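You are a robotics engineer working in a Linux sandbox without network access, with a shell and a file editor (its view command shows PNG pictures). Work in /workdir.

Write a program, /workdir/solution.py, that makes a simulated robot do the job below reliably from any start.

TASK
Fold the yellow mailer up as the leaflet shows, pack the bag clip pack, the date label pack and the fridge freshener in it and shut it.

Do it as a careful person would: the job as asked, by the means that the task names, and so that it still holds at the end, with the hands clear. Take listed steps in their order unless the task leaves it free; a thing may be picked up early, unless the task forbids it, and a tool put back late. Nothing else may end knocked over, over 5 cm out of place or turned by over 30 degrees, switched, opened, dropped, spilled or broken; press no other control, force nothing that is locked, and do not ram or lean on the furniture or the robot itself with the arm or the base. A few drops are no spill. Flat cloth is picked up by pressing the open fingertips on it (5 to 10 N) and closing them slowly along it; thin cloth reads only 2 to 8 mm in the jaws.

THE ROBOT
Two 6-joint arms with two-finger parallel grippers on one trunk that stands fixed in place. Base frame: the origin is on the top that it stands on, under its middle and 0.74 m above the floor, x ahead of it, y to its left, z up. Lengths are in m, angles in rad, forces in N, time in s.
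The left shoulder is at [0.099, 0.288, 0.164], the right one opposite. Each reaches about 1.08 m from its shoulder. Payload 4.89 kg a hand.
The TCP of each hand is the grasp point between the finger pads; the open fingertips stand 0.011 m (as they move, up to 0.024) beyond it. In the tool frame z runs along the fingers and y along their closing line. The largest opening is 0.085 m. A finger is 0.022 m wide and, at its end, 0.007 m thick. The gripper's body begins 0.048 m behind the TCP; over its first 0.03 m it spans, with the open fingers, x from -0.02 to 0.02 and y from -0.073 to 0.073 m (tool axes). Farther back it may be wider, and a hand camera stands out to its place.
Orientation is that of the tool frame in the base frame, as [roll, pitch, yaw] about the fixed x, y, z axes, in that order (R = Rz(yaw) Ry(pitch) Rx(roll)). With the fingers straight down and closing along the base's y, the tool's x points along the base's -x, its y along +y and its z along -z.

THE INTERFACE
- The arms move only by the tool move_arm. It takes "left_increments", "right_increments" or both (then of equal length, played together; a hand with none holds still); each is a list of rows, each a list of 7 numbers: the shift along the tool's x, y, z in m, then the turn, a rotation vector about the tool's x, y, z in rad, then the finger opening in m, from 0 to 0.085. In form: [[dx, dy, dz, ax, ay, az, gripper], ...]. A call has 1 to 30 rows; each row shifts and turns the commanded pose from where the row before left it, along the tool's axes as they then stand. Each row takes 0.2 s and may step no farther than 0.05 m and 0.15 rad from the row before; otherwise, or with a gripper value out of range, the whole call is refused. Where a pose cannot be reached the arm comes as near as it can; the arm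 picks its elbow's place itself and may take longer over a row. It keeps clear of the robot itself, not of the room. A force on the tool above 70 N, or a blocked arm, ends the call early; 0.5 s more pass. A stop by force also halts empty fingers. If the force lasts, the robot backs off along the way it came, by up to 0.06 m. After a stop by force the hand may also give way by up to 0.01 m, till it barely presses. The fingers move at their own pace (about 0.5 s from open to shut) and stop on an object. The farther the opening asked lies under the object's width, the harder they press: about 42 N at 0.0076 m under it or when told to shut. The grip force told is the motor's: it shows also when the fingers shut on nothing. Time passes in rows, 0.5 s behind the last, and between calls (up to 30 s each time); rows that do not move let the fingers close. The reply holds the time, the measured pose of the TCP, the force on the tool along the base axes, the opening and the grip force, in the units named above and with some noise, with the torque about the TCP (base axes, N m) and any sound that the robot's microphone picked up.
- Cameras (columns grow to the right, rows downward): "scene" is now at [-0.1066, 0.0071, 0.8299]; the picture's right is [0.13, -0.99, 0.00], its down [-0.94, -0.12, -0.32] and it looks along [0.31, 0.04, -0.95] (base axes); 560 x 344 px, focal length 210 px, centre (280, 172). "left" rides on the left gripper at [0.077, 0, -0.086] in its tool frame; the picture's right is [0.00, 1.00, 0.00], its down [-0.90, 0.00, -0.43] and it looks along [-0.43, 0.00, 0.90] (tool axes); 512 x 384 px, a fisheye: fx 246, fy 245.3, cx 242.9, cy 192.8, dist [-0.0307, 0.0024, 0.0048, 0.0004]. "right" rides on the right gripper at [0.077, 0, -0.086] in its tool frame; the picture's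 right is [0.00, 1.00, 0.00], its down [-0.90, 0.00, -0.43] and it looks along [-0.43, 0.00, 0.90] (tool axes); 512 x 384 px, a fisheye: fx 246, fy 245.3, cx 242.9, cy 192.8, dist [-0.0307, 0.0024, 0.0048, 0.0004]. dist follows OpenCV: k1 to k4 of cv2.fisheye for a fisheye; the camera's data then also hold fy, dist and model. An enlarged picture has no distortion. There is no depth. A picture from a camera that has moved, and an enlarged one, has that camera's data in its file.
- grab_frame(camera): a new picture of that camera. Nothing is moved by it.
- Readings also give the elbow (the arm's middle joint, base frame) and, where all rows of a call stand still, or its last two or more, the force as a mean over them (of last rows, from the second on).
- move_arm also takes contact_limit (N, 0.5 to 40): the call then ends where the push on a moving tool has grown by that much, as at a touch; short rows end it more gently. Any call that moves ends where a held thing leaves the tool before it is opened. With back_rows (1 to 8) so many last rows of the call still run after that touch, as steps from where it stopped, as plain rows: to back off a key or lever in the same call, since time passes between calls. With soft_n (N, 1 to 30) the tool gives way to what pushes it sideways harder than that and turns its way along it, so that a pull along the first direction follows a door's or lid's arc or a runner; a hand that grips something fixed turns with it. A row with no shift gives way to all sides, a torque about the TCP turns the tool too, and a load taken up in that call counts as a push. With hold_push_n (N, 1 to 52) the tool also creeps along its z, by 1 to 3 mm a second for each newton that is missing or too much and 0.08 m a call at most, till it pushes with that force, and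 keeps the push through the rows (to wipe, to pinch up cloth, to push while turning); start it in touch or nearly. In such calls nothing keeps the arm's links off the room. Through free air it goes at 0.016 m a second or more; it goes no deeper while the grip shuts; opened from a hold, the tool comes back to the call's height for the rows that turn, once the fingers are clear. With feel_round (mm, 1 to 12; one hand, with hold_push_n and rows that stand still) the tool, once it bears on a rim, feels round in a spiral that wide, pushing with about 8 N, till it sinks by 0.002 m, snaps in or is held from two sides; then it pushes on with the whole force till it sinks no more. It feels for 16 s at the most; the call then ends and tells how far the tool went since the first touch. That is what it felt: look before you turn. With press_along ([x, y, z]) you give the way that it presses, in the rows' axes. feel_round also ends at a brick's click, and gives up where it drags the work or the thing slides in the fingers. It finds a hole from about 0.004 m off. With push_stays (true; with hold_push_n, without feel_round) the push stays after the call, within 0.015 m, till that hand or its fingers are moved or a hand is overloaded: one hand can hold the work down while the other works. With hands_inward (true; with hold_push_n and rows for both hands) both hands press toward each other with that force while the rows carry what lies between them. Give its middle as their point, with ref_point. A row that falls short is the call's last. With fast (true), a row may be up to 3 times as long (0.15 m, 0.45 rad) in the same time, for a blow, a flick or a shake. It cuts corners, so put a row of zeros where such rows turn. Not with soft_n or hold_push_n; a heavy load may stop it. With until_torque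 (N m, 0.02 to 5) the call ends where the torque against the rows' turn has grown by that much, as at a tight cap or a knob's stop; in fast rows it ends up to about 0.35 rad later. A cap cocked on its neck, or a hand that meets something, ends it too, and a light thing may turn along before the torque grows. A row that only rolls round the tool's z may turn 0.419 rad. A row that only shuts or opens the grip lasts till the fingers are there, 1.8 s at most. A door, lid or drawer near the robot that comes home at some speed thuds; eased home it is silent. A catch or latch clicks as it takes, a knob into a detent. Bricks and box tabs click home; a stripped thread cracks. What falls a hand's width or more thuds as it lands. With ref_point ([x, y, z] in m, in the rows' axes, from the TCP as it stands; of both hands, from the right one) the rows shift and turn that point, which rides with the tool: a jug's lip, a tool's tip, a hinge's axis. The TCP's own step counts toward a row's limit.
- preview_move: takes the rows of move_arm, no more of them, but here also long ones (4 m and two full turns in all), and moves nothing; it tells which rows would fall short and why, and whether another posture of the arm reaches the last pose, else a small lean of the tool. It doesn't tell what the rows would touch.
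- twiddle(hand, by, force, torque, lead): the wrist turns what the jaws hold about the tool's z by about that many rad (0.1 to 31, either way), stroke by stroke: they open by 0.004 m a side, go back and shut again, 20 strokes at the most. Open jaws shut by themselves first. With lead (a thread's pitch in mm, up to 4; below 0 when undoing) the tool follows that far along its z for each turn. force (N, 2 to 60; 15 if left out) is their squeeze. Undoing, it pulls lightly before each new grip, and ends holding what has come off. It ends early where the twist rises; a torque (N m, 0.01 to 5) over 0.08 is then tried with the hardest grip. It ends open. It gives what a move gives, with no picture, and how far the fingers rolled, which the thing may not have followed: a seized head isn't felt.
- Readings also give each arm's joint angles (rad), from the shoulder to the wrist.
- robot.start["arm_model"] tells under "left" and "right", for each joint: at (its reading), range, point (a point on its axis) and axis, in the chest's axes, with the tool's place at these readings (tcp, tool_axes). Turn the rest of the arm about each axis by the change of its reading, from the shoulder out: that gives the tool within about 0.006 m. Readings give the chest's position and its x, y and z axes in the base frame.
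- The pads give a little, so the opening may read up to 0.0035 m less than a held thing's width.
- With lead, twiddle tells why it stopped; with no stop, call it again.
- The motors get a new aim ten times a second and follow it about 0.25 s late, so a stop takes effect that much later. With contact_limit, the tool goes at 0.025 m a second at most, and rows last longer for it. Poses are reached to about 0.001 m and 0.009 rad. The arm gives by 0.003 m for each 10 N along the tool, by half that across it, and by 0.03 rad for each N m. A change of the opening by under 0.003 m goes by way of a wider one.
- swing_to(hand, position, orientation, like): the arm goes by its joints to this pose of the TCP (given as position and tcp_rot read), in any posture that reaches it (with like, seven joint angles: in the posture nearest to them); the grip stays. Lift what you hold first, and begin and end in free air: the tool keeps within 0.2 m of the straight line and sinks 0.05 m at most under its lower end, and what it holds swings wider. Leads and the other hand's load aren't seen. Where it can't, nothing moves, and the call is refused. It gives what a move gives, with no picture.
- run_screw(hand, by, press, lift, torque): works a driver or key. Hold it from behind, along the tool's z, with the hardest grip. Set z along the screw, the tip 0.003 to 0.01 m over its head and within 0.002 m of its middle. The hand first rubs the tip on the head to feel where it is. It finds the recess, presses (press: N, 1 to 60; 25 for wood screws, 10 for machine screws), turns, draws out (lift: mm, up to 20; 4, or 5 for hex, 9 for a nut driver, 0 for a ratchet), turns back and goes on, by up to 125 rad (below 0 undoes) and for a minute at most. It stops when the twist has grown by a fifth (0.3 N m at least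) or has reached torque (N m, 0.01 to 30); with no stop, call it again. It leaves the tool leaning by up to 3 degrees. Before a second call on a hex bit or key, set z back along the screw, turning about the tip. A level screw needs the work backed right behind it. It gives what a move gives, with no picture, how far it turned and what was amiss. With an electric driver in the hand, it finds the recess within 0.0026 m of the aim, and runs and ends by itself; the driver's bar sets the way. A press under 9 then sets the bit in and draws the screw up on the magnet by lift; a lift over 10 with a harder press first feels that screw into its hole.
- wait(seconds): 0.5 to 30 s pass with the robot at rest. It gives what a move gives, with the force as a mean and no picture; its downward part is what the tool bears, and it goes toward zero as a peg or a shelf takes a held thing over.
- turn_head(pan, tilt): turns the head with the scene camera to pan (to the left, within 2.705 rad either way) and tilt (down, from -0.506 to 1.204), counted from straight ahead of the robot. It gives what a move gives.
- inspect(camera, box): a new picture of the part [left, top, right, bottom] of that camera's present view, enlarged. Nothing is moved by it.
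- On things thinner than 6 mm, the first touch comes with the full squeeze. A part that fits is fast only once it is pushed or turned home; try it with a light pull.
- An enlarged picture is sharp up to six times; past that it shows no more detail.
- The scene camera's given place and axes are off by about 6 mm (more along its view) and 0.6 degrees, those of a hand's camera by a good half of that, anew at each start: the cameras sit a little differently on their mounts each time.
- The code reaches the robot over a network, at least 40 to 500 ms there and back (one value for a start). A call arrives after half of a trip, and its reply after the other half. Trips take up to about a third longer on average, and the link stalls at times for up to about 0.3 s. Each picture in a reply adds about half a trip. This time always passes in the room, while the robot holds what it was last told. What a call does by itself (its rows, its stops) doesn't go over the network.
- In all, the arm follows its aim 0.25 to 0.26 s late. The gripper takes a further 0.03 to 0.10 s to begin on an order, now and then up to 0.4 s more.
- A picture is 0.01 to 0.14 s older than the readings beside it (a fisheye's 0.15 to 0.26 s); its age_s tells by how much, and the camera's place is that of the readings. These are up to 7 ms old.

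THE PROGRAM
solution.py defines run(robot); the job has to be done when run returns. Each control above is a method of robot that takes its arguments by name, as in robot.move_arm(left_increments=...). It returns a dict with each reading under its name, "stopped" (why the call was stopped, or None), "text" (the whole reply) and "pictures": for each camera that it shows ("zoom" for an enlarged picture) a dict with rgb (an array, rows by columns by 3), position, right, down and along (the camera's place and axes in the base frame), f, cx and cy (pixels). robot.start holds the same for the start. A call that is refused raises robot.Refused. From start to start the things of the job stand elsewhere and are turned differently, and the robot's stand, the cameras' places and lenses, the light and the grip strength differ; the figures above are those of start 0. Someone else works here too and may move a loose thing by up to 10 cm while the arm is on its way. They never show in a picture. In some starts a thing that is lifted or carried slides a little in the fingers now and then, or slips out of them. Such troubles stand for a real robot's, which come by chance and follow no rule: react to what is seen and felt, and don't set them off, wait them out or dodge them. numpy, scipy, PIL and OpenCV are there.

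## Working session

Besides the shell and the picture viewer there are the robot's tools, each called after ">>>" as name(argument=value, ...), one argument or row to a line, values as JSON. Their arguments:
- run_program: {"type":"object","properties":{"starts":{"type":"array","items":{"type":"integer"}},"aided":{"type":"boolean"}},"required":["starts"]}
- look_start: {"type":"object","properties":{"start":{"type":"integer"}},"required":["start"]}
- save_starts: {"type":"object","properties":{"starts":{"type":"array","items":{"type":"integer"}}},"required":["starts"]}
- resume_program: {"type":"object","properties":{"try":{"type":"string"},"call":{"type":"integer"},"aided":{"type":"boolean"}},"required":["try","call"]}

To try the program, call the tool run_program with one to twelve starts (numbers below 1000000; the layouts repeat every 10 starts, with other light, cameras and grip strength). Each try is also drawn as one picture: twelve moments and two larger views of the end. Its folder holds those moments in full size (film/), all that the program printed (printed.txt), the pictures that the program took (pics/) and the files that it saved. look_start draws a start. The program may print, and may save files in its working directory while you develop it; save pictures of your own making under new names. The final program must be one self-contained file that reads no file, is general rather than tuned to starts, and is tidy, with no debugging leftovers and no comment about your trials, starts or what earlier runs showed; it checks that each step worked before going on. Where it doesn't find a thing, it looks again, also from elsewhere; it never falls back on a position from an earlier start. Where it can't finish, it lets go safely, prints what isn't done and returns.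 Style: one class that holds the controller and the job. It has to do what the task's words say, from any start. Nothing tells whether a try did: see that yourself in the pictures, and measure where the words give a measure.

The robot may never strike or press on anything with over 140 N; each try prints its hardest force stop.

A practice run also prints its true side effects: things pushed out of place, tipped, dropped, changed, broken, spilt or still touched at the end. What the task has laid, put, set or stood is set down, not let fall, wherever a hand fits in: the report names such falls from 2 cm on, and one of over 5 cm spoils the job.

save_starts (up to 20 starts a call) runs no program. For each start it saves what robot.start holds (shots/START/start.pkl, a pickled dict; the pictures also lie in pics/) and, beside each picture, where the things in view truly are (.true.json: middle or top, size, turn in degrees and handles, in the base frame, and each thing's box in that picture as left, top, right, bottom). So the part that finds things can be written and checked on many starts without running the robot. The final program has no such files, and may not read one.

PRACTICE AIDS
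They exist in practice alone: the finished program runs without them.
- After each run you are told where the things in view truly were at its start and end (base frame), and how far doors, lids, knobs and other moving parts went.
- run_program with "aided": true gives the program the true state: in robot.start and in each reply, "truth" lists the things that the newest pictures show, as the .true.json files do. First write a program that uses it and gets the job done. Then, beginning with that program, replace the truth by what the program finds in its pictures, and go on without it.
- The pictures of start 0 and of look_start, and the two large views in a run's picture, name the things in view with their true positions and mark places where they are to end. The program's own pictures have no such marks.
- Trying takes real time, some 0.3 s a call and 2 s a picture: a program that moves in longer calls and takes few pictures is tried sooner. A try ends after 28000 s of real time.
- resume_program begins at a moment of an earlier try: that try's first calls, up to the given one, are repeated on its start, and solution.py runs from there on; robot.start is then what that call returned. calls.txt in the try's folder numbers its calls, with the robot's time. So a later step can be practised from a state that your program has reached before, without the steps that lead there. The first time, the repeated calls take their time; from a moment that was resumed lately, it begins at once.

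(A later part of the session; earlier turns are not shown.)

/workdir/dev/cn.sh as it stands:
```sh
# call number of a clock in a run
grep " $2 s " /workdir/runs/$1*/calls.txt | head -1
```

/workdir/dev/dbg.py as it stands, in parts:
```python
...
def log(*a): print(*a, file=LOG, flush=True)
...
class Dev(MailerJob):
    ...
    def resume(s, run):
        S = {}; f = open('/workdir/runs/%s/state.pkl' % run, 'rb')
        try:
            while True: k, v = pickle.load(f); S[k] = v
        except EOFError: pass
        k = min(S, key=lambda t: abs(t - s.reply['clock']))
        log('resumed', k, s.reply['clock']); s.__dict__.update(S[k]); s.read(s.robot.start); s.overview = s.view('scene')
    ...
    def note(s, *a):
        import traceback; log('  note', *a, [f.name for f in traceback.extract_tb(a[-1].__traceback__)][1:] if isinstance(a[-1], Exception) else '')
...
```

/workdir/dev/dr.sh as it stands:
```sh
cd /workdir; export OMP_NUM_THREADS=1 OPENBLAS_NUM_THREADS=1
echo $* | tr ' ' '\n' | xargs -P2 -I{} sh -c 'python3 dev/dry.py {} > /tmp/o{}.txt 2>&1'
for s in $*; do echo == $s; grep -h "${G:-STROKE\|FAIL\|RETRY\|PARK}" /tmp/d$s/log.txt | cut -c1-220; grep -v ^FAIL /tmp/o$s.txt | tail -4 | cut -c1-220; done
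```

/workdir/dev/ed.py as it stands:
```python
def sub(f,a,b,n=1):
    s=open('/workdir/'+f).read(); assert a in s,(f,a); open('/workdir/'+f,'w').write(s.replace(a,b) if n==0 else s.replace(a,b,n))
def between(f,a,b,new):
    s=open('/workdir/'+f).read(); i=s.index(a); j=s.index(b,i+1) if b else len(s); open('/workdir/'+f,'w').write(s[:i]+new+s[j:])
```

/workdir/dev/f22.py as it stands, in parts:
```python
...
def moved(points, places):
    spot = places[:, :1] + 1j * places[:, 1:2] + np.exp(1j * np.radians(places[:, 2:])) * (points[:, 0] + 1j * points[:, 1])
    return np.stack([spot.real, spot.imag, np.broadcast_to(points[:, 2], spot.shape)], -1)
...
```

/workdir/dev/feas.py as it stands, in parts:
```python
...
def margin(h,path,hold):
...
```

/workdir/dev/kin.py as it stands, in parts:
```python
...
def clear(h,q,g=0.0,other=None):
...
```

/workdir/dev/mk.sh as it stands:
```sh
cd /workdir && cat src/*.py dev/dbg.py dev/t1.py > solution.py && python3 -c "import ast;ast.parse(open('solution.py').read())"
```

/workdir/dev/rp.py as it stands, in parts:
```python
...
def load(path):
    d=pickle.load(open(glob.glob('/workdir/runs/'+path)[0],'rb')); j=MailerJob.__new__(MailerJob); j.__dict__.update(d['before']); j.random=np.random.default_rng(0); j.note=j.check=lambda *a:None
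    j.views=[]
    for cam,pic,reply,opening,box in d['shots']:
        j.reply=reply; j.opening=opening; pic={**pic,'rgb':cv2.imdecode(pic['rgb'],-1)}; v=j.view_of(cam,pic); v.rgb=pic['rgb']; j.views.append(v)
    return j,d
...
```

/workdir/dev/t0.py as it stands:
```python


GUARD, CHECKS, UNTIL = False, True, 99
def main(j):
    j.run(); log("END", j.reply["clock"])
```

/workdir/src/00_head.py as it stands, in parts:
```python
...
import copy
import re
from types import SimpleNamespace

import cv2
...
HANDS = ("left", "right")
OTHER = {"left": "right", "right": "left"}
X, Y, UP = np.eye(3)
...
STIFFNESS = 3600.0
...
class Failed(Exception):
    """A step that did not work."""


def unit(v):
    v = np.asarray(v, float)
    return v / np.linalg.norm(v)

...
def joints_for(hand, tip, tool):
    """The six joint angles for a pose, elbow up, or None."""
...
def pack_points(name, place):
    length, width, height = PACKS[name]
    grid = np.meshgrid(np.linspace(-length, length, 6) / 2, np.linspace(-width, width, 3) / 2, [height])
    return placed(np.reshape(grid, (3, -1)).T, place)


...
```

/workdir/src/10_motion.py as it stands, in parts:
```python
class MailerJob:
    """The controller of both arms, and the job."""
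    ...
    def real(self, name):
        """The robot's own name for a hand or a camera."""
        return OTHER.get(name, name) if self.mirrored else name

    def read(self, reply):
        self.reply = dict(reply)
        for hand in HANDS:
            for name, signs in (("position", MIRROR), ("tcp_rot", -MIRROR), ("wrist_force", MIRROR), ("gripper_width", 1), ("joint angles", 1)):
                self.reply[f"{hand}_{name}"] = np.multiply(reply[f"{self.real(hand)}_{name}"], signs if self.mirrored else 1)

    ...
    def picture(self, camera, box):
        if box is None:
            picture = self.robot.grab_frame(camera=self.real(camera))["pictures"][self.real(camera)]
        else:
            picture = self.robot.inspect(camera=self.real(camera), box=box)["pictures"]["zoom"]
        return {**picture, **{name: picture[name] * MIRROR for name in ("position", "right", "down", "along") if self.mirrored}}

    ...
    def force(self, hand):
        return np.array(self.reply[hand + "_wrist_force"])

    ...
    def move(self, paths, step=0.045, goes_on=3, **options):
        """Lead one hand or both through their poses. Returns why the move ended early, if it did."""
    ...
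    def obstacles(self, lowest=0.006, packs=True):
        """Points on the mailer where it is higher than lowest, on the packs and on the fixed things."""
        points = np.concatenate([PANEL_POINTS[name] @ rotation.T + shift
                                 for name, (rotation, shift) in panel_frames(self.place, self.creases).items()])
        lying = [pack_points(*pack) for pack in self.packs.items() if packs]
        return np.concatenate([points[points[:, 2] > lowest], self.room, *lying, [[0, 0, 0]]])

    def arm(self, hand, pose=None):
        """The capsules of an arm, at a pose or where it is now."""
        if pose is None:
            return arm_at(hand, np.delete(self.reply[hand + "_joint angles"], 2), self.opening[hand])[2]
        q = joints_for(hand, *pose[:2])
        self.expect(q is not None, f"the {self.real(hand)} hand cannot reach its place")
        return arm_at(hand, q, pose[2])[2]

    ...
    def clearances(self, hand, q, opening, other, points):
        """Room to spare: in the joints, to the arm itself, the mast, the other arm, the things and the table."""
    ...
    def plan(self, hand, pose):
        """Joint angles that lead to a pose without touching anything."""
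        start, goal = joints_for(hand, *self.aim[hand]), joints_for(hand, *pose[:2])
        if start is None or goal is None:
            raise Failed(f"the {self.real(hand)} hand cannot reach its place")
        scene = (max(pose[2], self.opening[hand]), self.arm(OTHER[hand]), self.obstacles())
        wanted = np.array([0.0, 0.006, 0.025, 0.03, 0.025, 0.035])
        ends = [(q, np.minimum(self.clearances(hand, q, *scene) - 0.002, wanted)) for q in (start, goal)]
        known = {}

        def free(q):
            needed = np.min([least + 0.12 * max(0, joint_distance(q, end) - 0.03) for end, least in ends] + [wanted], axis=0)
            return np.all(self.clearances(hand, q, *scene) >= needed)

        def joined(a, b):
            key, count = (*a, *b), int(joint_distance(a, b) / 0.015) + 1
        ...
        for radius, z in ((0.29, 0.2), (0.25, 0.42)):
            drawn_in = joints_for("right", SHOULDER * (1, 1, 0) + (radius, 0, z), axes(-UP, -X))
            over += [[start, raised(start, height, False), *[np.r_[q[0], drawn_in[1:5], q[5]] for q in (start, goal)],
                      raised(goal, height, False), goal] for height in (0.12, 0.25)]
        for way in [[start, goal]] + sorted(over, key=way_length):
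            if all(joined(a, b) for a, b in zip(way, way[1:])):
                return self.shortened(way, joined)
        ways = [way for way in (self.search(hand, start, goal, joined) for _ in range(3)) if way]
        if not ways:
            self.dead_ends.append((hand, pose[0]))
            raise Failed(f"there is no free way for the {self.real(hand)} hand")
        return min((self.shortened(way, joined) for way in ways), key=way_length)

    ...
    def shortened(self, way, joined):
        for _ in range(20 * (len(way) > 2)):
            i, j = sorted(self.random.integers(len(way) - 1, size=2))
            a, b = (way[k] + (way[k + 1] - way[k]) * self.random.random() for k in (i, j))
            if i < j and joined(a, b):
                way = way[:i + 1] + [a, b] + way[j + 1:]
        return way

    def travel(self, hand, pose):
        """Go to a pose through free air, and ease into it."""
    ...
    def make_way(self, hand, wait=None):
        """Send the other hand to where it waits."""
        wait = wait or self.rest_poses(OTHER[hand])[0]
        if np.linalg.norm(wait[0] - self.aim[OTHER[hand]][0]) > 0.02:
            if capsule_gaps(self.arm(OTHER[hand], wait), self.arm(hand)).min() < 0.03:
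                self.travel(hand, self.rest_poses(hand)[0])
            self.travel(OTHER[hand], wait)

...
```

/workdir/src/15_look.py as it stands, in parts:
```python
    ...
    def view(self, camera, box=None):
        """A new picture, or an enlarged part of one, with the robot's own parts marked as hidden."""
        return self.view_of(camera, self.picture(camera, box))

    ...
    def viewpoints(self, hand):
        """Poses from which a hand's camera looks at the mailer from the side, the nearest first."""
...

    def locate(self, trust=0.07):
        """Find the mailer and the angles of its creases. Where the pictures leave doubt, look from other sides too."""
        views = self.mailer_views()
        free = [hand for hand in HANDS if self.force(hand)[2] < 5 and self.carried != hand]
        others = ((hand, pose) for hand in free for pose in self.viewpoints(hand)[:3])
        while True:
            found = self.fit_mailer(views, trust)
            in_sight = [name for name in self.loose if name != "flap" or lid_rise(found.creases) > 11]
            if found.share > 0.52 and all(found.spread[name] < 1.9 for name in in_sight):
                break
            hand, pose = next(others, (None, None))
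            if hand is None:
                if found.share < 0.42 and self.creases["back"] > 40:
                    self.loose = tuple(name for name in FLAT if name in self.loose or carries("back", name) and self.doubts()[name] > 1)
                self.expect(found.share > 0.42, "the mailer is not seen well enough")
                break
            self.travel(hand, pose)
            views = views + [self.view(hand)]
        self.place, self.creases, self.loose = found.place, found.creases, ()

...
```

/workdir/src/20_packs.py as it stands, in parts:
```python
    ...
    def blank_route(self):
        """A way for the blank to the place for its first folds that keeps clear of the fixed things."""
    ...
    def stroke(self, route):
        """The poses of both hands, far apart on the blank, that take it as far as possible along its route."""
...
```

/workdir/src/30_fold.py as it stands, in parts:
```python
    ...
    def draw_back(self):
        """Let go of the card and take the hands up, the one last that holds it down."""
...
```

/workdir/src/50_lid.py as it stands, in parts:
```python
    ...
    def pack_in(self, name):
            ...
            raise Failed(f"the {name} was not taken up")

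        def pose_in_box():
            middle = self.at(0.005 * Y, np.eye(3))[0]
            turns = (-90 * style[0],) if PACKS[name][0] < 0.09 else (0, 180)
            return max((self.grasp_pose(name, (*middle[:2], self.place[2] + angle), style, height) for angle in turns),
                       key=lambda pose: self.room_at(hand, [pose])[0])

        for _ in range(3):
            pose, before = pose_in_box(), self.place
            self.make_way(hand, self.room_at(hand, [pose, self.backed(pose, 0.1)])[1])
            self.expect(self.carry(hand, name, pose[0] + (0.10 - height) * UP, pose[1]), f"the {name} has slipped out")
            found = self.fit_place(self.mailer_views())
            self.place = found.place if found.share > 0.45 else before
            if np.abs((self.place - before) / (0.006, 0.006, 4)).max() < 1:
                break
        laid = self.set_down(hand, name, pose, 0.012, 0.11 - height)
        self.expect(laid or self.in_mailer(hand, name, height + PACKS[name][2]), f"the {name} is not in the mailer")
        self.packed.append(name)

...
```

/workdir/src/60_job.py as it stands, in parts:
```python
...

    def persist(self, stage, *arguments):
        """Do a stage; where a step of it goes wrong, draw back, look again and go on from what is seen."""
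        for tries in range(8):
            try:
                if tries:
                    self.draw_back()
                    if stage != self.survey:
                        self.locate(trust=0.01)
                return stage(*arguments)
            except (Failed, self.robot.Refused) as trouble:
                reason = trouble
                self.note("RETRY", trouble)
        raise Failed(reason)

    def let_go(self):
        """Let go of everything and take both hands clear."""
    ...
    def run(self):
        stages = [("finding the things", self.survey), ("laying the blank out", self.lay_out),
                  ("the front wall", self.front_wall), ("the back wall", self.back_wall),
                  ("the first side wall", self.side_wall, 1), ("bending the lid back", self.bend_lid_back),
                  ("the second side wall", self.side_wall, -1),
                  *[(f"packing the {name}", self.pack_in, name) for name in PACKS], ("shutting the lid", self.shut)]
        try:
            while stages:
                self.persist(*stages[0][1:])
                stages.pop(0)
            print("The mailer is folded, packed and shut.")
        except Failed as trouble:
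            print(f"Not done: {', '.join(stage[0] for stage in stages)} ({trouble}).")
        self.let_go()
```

```bash
cd /workdir && cat > dev/e1.py <<'EOF'
from ed import *
sub('src/00_head.py','''    """A step that did not work."""
''','''    """A step that did not work."""


class NoWay(Failed):
    """A hand cannot get to a place, and has not moved."""
''')
f='src/10_motion.py'
sub(f,'''        """Joint angles that lead to a pose without touching anything."""
        start, goal = joints_for(hand, *self.aim[hand]), joints_for(hand, *pose[:2])
        if start is None or goal is None:
            raise Failed(f"the {self.real(hand)} hand cannot reach its place")
        scene = (max(pose[2], self.opening[hand]), self.arm(OTHER[hand]), self.obstacles())
        wanted = np.array([0.0, 0.006, 0.025, 0.03, 0.025, 0.035])
''','''        """Joint angles that lead to a pose without touching anything, if need be by a narrower margin."""
        start, goal = joints_for(hand, *self.aim[hand]), joints_for(hand, *pose[:2])
        if start is None or goal is None:
            raise NoWay(f"the {self.real(hand)} hand cannot reach its place")
        for caution in (1.0, 0.5):
            way = self.free_way(hand, start, goal, max(pose[2], self.opening[hand]), caution)
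            if way:
                return way
        self.dead_ends.append((hand, pose[0]))
        raise NoWay(f"there is no free way for the {self.real(hand)} hand")

    def free_way(self, hand, start, goal, opening, caution):
        scene = (opening, self.arm(OTHER[hand]), self.obstacles())
        wanted = caution * np.array([0.0, 0.006, 0.025, 0.03, 0.025, 0.035])
''')
sub(f,'least + 0.12 * max(0,','least + 0.12 * caution ** 2 * max(0,')
sub(f,'''        if not ways:
            self.dead_ends.append((hand, pose[0]))
            raise Failed(f"there is no free way for the {self.real(hand)} hand")
        return min((self.shortened(way, joined) for way in ways), key=way_length)''','''        return min((self.shortened(way, joined) for way in ways), key=way_length, default=None)''')
f='src/15_look.py'
sub(f,'''        others = ((hand, pose) for hand in free for pose in self.viewpoints(hand)[:3])
''','''        others = self.more_views([hand for hand in HANDS if self.force(hand)[2] < 5 and self.carried != hand])
''')
sub(f,'''        free = [hand for hand in HANDS if self.force(hand)[2] < 5 and self.carried != hand]
''','')
sub(f,'''            hand, pose = next(others, (None, None))
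            if hand is None:
''','''            view = next(others, None)
            if view is None:
''')
sub(f,'''            self.travel(hand, pose)
            views = views + [self.view(hand)]
''','''            views = views + [view]
''')
sub(f,'''    def locate(self, trust=0.07):''','''    def more_views(self, hands):
        for hand in hands:
            for pose in self.viewpoints(hand)[:3]:
                try:
                    self.travel(hand, pose)
                except NoWay:
                    break
                yield self.view(hand)

    def locate(self, trust=0.07):''')
between('src/60_job.py','    def persist','    def run','''    def withdraw(self):
        """Let go of everything and take both hands clear, one after the other if they are in each other's way."""
        self.draw_back()
        for hand in ("right", "left", "right"):
            with suppress(NoWay):
                self.make_way(OTHER[hand])

    def persist(self, stage, *arguments):
        """Do a stage; where a step of it goes wrong, draw back, look again and go on from what is seen."""
        reason = None
        for tries in range(8):
            try:
                if isinstance(reason, NoWay) or tries in (3, 6):
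                    self.withdraw()
                if tries:
                    self.draw_back()
                    if stage != self.survey:
                        self.locate(trust=0.01)
                return stage(*arguments)
            except (Failed, self.robot.Refused) as trouble:
                reason = trouble
                self.note("RETRY", trouble)
        raise Failed(reason)

''')
sub('src/60_job.py','''        self.let_go()''','''        for _ in range(3):
            with suppress(Failed, self.robot.Refused):
                return self.withdraw()
        print("Not done: taking the hands clear.")''')
sub('src/00_head.py','import re\n','import re\nfrom contextlib import suppress\n')
EOF
(cd dev && python3 e1.py); sh dev/lg.sh 076_start31 150 175 | cut -c1-330; grep -n "STROKE" runs/076_start31/log.txt | cut -c1-200
```

```text
LK10 confirm 159.3 pics 3 share 0.83 err [0 -0.1 -0.3]
161.8 slide_blank l [-61 -93 6] e [-1.2 -0.1 4.2] F [1 -3 15] w0.0 
161.8 slide_blank r [122 190 5] e [-0.1 0.4 3.2] F [3 4 19] w0.0 
164.5 slide_blank l [-13 -151 6] e [-93.8 51.6 4.8] F [-1 0 2] w0.0 11 (left hand): the force on the tool passed 
164.5 slide_blank r [28 180 7] e [157.9 120.8 4 ] F [0 0 3] w0.0 11 (left hand): the force on the tool passed 
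165.7 slide_blank l [-64 -85 67] e [0.9 0.7 1.2] F [0 -1 0] w0.0 
165.7 slide_blank r [127 188 66] e [0.9 -1.2 0.5] F [1 0 -1] w0.0 
LK11 locate 165.7 pics 3 share 0.89 err [0.2 0.3 -0.5]
 M[0 0 2.]/-164.0/t0
STROKE [0.2002 0.0323 195.5208] 13 20 [(array([-124., -88., 5.]), np.float64(-0.4)), (array([122., 190., 5.]), np.float64(-0.2))]
LK12 confirm 171.0 pics 3 share 0.88 err [0.2 0.3 -0.5]
173.5 slide_blank l [-124 -88 6] e [0 -0 4.1] F [4 -4 18] w0.0 
173.5 slide_blank r [122 189 5] e [-0.5 -0.9 3.1] F [2 -2 13] w0.0 
61:STROKE [  0.1707  -0.0784 115.5934] 19 20 [(array([124., -88.,   5.]), np.float64(-0.4)), (array([-124.,   88.,    5.]), np.float64(-0.2))]
75:STROKE [  0.196   -0.0041 174.7488] 19 20 [(array([-60., -93.,   5.]), np.float64(-0.4)), (array([122., 190.,   5.]), np.float64(-0.2))]
88:STROKE [  0.2002   0.0323 195.5208] 13 20 [(array([-124.,  -88.,    5.]), np.float64(-0.4)), (array([122., 190.,   5.]), np.float64(-0.2))]
100:STROKE [  0.2122   0.0842 235.4188] 10 10 [(array([-140.,    0.,    5.]), np.float64(-0.4)), (array([218.,   0.,   5.]), np.float64(-0.2))]
112:STROKE [  0.2127   0.1324 260.8816] 4 4 [(array([-124.,   88.,    5.]), np.float64(-0.2)), (array([218.,  -0.,   5.]), np.float64(-0.2))]
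```

```bash
cd /workdir && n=$(sh dev/cn.sh 076_start31 164.5); echo $n; grep -n "^ *$n\b" runs/076_start31/calls.txt | cut -c1-700; ls runs/076_start31 runs/076_start31/film; cat > dev/f28.py <<'EOF'
exec(open('dev/rp.py').read())
j,d=load('076_start31/looks/010*'); j.reply=d['shots'][0][2]
print(j.place,j.aim['right'][0],j.aim['right'][1][:,2],j.packs)
route=j.blank_route(); P=j.stroke(route[:20])
for k,(l,r) in enumerate(zip(P['left'],P['right'])):
    q=joints_for('right',*r[:2]); print(k,route[k],r[0],q,(j.clearances('right',q,0,j.arm('left',l),np.concatenate([j.room]+[pack_points(*p) for p in j.packs.items()]))*1000).round())
EOF
python3 dev/f28.py
```

```text
90 164.5 s move_arm
90:90 164.5 s move_arm
runs/076_start31:
calls.txt
film
film.png
log.txt
looks
pics
printed.txt
solution.py
state.pkl
survey.pkl

runs/076_start31/film:
00_0s.png
01_32s.png
02_70s.png
03_106s.png
04_152s.png
05_223s.png
06_322s.png
07_454s.png
08_633s.png
09_745s.png
10_872s.png
11_1004s.png
[  0.196  -0.004 174.749] [ 0.056 -0.183  0.04 ] [-0.242 -0.286 -0.927] {'fridge freshener': array([  0.261,  -0.447, 126.45 ]), 'date label pack': array([-0.125,  0.175,  0.   ]), 'bag clip pack': array([-0.2,  0.3, 90. ])}
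0 [  0.196  -0.004 174.749] [ 0.057 -0.182  0.005] [ 0.946 -0.14   2.565  2.043  1.543  0.941] [ 49.  66.  66. 158.  71.   4.]
1 [  0.196   0.002 178.718] [ 0.07  -0.185  0.005] [ 0.906 -0.14   2.565  2.042  1.558  0.904] [ 49.  66.  76. 160.  75.   4.]
2 [  0.196   0.009 182.686] [ 0.083 -0.187  0.005] [ 0.867 -0.135  2.561  2.043  1.573  0.868] [ 50.  68.  84. 163.  79.   4.]
3 [  0.196   0.015 186.655] [ 0.097 -0.187  0.005] [ 0.83  -0.125  2.554  2.045  1.587  0.833] [ 52.  67.  92. 162.  84.   4.]
4 [  0.196   0.022 190.624] [ 0.111 -0.187  0.005] [ 0.796 -0.11   2.542  2.049  1.6    0.802] [ 54.  67. 100. 158.  87.   4.]
5 [  0.196   0.028 194.593] [ 0.126 -0.186  0.005] [ 0.765 -0.091  2.527  2.053  1.611  0.773] [ 57.  66. 104. 154.  91.   4.]
6 [  0.196   0.035 198.562] [ 0.141 -0.184  0.005] [ 0.737 -0.068  2.507  2.058  1.621  0.747] [ 61.  66. 106. 148.  94.   4.]
7 [  0.196   0.041 202.53 ] [ 0.156 -0.181  0.005] [ 0.713 -0.042  2.484  2.062  1.63   0.725] [ 66.  65. 108. 143.  97.   4.]
8 [  0.196   0.048 206.499] [ 0.171 -0.177  0.005] [ 0.693 -0.013  2.457  2.065  1.638  0.706] [ 71.  65. 112. 138.  99.   4.]
9 [  0.196   0.054 210.468] [ 0.187 -0.171  0.005] [0.677 0.018 2.426 2.067 1.644 0.691] [ 77.  64. 115. 134. 101.   4.]
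10 [  0.196   0.061 214.437] [ 0.202 -0.165  0.005] [0.664 0.051 2.391 2.066 1.649 0.679] [ 84.  64. 120. 131. 103.   4.]
11 [  0.196   0.067 218.406] [ 0.218 -0.157  0.005] [0.654 0.085 2.353 2.063 1.652 0.67 ] [ 92.  64. 125. 128. 104.   4.]
12 [  0.196   0.074 222.374] [ 0.233 -0.149  0.005] [0.648 0.12  2.312 2.058 1.654 0.664] [100.  64. 131. 126. 105.   4.]
13 [  0.195   0.08  226.343] [ 0.249 -0.139  0.005] [0.644 0.156 2.268 2.05  1.656 0.66 ] [109.  64. 138. 125. 105.   4.]
14 [  0.195   0.087 230.312] [ 0.264 -0.128  0.005] [0.643 0.193 2.221 2.039 1.656 0.659] [118.  64. 145. 126. 105.   4.]
15 [  0.195   0.093 234.281] [ 0.278 -0.117  0.005] [0.644 0.23  2.172 2.027 1.656 0.66 ] [128.  64. 154. 127. 105.   4.]
16 [  0.195   0.1   238.25 ] [ 0.293 -0.104  0.005] [0.648 0.267 2.12  2.012 1.654 0.664] [138.  64. 162. 129. 105.   4.]
17 [  0.195   0.106 242.218] [ 0.307 -0.09   0.005] [0.653 0.304 2.066 1.995 1.652 0.669] [149.  64. 172. 132. 104.   4.]
18 [  0.195   0.113 246.187] [ 0.32  -0.075  0.005] [0.66  0.342 2.009 1.975 1.65  0.675] [161.  64. 182. 135. 103.   4.]
```

```bash
cd /workdir && cat > dev/t1.py <<'EOF'


GUARD, CHECKS, UNTIL = False, True, 99
def main(j):
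    j.resume('076_start31'); route = j.blank_route(); paths = j.stroke(route[:20])
    depth = {hand: -0.003 - np.clip((16 - j.force(hand)[2]) / STIFFNESS, -0.002, 0.004) for hand in HANDS}
    for k in range(0, 14, 2):
        if j.move({h: [(p[0] + depth[h] * UP, p[1], 0.0) for p in paths[h][k:k + 2]] for h in HANDS}): break
        if k in (6, 8):
            for c in ('left', 'right', 'scene'): cv2.imwrite('z%d%s.png' % (k, c), j.picture(c, None)['rgb'][..., ::-1])
    log(j.reply['text'][:400])
EOF
sh dev/mk.sh
```

```text
(no output)
```

>>> resume_program(
  try="076_start31",
  call=89,
)

```text
start 31: the program ran to its end; ended at 171 s after 14 calls; force stops 0; side effects: kit box front is still touched; kit box lid is still touched; picture: runs/077_start31/film.png
truly, at the start (base frame, m): yellow mailer middle [0.169, 0.082, 0.002], turned 64.0 degrees; bag clip pack middle [0.133, -0.245, 0.009], turned 42.0 degrees; yellow mailer inside top [0.165, 0.084, 0.003], turned 64.0 degrees; date label pack middle [0.261, -0.181, 0.008], turned 174.0 degrees; fridge freshener middle [0.259, 0.446, 0.009], turned -126.0 degrees; yellow mailer right inner wall middle [0.264, 0.279, 0.002], turned to 0.0 degrees (shut 90.0, open 0.0); yellow mailer front wall middle [0.253, 0.042, 0.002], turned to -0.0 degrees (shut 90.0, open 0.0); yellow mailer right front ear middle [0.306, 0.155, 0.002], turned to -0.0 degrees (shut 90.0, open 0.0); yellow mailer right wall top middle [0.247, 0.244, 0.002], turned to 0.0 degrees (shut 90.0, open 0.0); yellow mailer left front ear middle [0.198, -0.071, 0.002], turned to -0.0 degrees (shut 90.0, open 0.0)
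truly, at the end (base frame, m): yellow mailer middle [0.209, -0.06, 0.002], turned -35.0 degrees; bag clip pack middle [-0.199, -0.3, 0.009], turned 90.0 degrees; yellow mailer inside top [0.211, -0.056, 0.003], turned -35.0 degrees; date label pack middle [-0.124, -0.175, 0.008], turned -180.0 degrees; fridge freshener middle [0.259, 0.446, 0.009], turned -126.0 degrees; yellow mailer left lid wing middle [0.215, 0.159, 0.002], turned to 0.5 degrees (shut 90.0, open 0.0); yellow mailer front wall middle [0.157, -0.136, 0.002], turned to -0.0 degrees (shut 90.0, open 0.0); yellow mailer lid middle [0.314, 0.092, 0.001], turned to 0.0 degrees (shut 90.0, open 0.0); yellow mailer right front ear middle [0.26, -0.206, 0.002], turned to 0.2 degrees (shut 90.0, open 0.0); yellow mailer left back ear middle [0.158, 0.087, 0.002], turned to 0.6 degrees (shut 90.0, open 0.0); yellow mailer tuck flap middle [0.364, 0.164, 0.002], turned to 0.3 degrees (shut 90.0, open 0.0); yellow mailer back wall middle [0.262, 0.017, 0.002], turned to -0.0 degrees (shut 90.0, open 0.0); yellow mailer right outer wall middle [0.324, -0.139, 0.002], turned to 0.0 degrees (shut 90.0, open 0.0); yellow mailer left front ear middle [0.054, -0.064, 0.002], turned to 0.5 degrees (shut 90.0, open 0.0); yellow mailer right lid wing middle [0.412, 0.024, 0.002], turned to 0.2 degrees (shut 90.0, open 0.0); yellow mailer left outer wall middle [0.094, 0.02, 0.002], turned to 0.0 degrees (shut 90.0, open 0.0)
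truly, parts that move: yellow mailer right inner wall turns from 90 (shut) to 0 (open) degrees: 0 at the start, 0 to 0 on the way, -0 at the end; yellow mailer front wall turns from 90 (shut) to 0 (open) degrees: -0 at the start, -0 to -0 on the way, -0 at the end; yellow mailer right front ear turns from 90 (shut) to 0 (open) degrees: -0 at the start, -0 to 0.2 on the way, 0.2 at the end; yellow mailer right wall top turns from 90 (shut) to 0 (open) degrees: 0 at the start, -0.1 to 0 on the way, -0.1 at the end; yellow mailer left front ear turns from 90 (shut) to 0 (open) degrees: -0 at the start, -0.1 to 0.5 on the way, 0.5 at the end; yellow mailer left wall top turns from 90 (shut) to 0 (open) degrees: 0 at the start, 0 to 0 on the way, 0 at the end; yellow mailer left inner wall turns from 90 (shut) to 0 (open) degrees: 0 at the start, 0 to 0 on the way, 0 at the end; yellow mailer left outer wall turns from 90 (shut) to 0 (open) degrees: -0 at the start, -0 to 0.1 on the way, 0 at the end
```

```bash
cd /workdir && cut -c1-200 runs/077_start31/log.txt | head -30
```

```text
resumed 161.8 161.8
STROKE [  0.196   -0.0041 174.7488] 19 20 [(array([-60., -93.,   5.]), np.float64(-0.4)), (array([122., 190.,   5.]), np.float64(-0.2))]
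164.2 main l [ -58 -100    6] e [-4.9  2.9  4.4] F [-4  6 16] w0.3  
164.2 main r [109 190   5] e [-0.4 -1.1  2.6] F [ 6  1 18] w0.3  
165.2 main l [ -42 -120    6] e [-4.2  2.4  4.3] F [-4  3 13] w0.3  
165.2 main r [ 83 191   5] e [ 1.1 -0.7  2.6] F [ 7  0 17] w0.3  
166.2 main l [ -26 -139    6] e [-4.3  1.7  4.4] F [-4  2 13] w0.3  
166.2 main r [ 54 187   5] e [ 0.9 -0.7  2.7] F [ 6  0 17] w0.3  
167.3 main l [  -9 -154    6] e [-3.7  1.7  4.4] F [-5  2 14] w0.3  
167.3 main r [ 24 179   5] e [ 0.6 -0.7  2.6] F [ 5  0 14] w0.3  
168.8 main l [   7 -168    6] e [-4.   0.8  4.3] F [-3  2 15] w0.3  
168.8 main r [ -6 167   5] e [ 0.4 -0.1  2.8] F [ 6  3 16] w0.3  
170.4 main l [  22 -179    6] e [-5.3  0.8  4.5] F [-4  2 14] w0.3  
170.4 main r [-36 151   5] e [0.  0.8 2.8] F [ 5  2 15] w0.3  
171.4 main l [  38 -188    6] e [-5.4  0.9  4.3] F [-6  2 18] w0.3  
171.4 main r [-65 130   5] e [-0.5  0.2  2.7] F [ 5  3 17] w0.3  
clock: 171.4
left_position: [0.2551, 0.1321, 0.0275]
left_tcp_rot: [2.833, -0.246, -3.1]
left_wrist_force: [-5.6, 2.0, 17.2]
left_moment: [0.19, 0.08, 0.02]
left_gripper_width: 0.0003
left_grip_force: 32.1
left_joint angles: [0.646, 0.162, 0.0, 2.262, 2.039, 1.658, 0.667]
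left_elbow: [0.1117, 0.3725, 0.5831]
right_position: [0.1832, -0.1838, 0.0286]
right_tcp_rot: [-3.014, -0.346, 3.119]
right_wri
```

```bash
cd /workdir && cat > dev/f29.py <<'EOF'
exec(open('dev/rp.py').read())
import time
for f in sys.argv[1:]:
    hand,pose,state,reply=pickle.load(open(f,'rb')); j=MailerJob.__new__(MailerJob); j.__dict__.update(state); j.reply=reply; j.random=np.random.default_rng(0)
    t=time.time()
    try: w=len(j.plan(hand,pose))
    except Failed as e: w=e
    print(f,hand,pose[0],w,round(time.time()-t))
EOF
python3 dev/f29.py runs/076_start33/noway[1249].pkl; cp dev/t0.py dev/t1.py; sh dev/mk.sh; G="FAIL\|RETRY\|NOWAY" sh dev/dr.sh 0 1 2 3 4 5 6 7 8 9 2>&1 | cut -c1-160 | head -40
```

```text
runs/076_start33/noway1.pkl right [0.241 0.138 0.187] 2 3
runs/076_start33/noway2.pkl left [0.326 0.192 0.24 ] 6 3
runs/076_start33/noway4.pkl left [0.326 0.192 0.24 ] 6 3
runs/076_start33/noway9.pkl left [0.36 0.4  0.38] 11 4
== 0
  tight 601.0 ['send', 'draw_back'] (np.float64(-0.014), 'self', 'left')
  tight 604.0 ['send', 'draw_back'] (np.float64(-0.005), 'self', 'left')
The mailer is folded, packed and shut.
clock 815.6 calls 367 cpu 24.8 [  0.235   0.    -90.   ] {}
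== 1
  tight 622.8 ['send', 'draw_back'] (np.float64(-0.014), 'self', 'left')
  tight 625.8 ['send', 'draw_back'] (np.float64(-0.005), 'self', 'left')
The mailer is folded, packed and shut.
clock 856.6 calls 381 cpu 26.8 [  0.235   0.    -90.   ] {}
== 2
  tight 644.0 ['send', 'draw_back'] (np.float64(-0.014), 'self', 'left')
  tight 647.0 ['send', 'draw_back'] (np.float64(-0.005), 'self', 'left')
The mailer is folded, packed and shut.
clock 853.0 calls 381 cpu 35.6 [  0.235   0.    -90.   ] {}
== 3
  tight 589.6 ['send', 'draw_back'] (np.float64(-0.014), 'self', 'left')
  tight 592.6 ['send', 'draw_back'] (np.float64(-0.005), 'self', 'left')
The mailer is folded, packed and shut.
clock 812.6 calls 366 cpu 24.4 [  0.235   0.    -90.   ] {}
== 4
  tight 619.0 ['send', 'draw_back'] (np.float64(-0.014), 'self', 'left')
  tight 622.0 ['send', 'draw_back'] (np.float64(-0.005), 'self', 'left')
The mailer is folded, packed and shut.
clock 850.8 calls 380 cpu 29.4 [  0.235   0.    -90.   ] {}
== 5
  tight 610.6 ['send', 'draw_back'] (np.float64(-0.014), 'self', 'right')
  tight 613.6 ['send', 'draw_back'] (np.float64(-0.005), 'self', 'right')
The mailer is folded, packed and shut.
clock 836.0 calls 365 cpu 22.3 [  0.235   0.    -90.   ] {}
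== 6
  tight 619.0 ['send', 'draw_back'] (np.float64(-0.014), 'self', 'right')
  tight 622.0 ['send', 'draw_back'] (np.float64(-0.005), 'self', 'right')
The mailer is folded, packed and shut.
clock 863.4 calls 382 cpu 26.6 [  0.235   0.    -90.   ] {}
== 7
  tight 828.2 ['send', 'lower_lid'] (np.float64(-0.002), 'mast', 'left')
  tight 833.6 ['send', 'lower_lid'] (np.float64(0.001), 'mast', 'left')
The mailer is folded, packed and shut.
clock 849.8 calls 378 cpu 22.4 [  0.205   0.    -90.   ] {}
```

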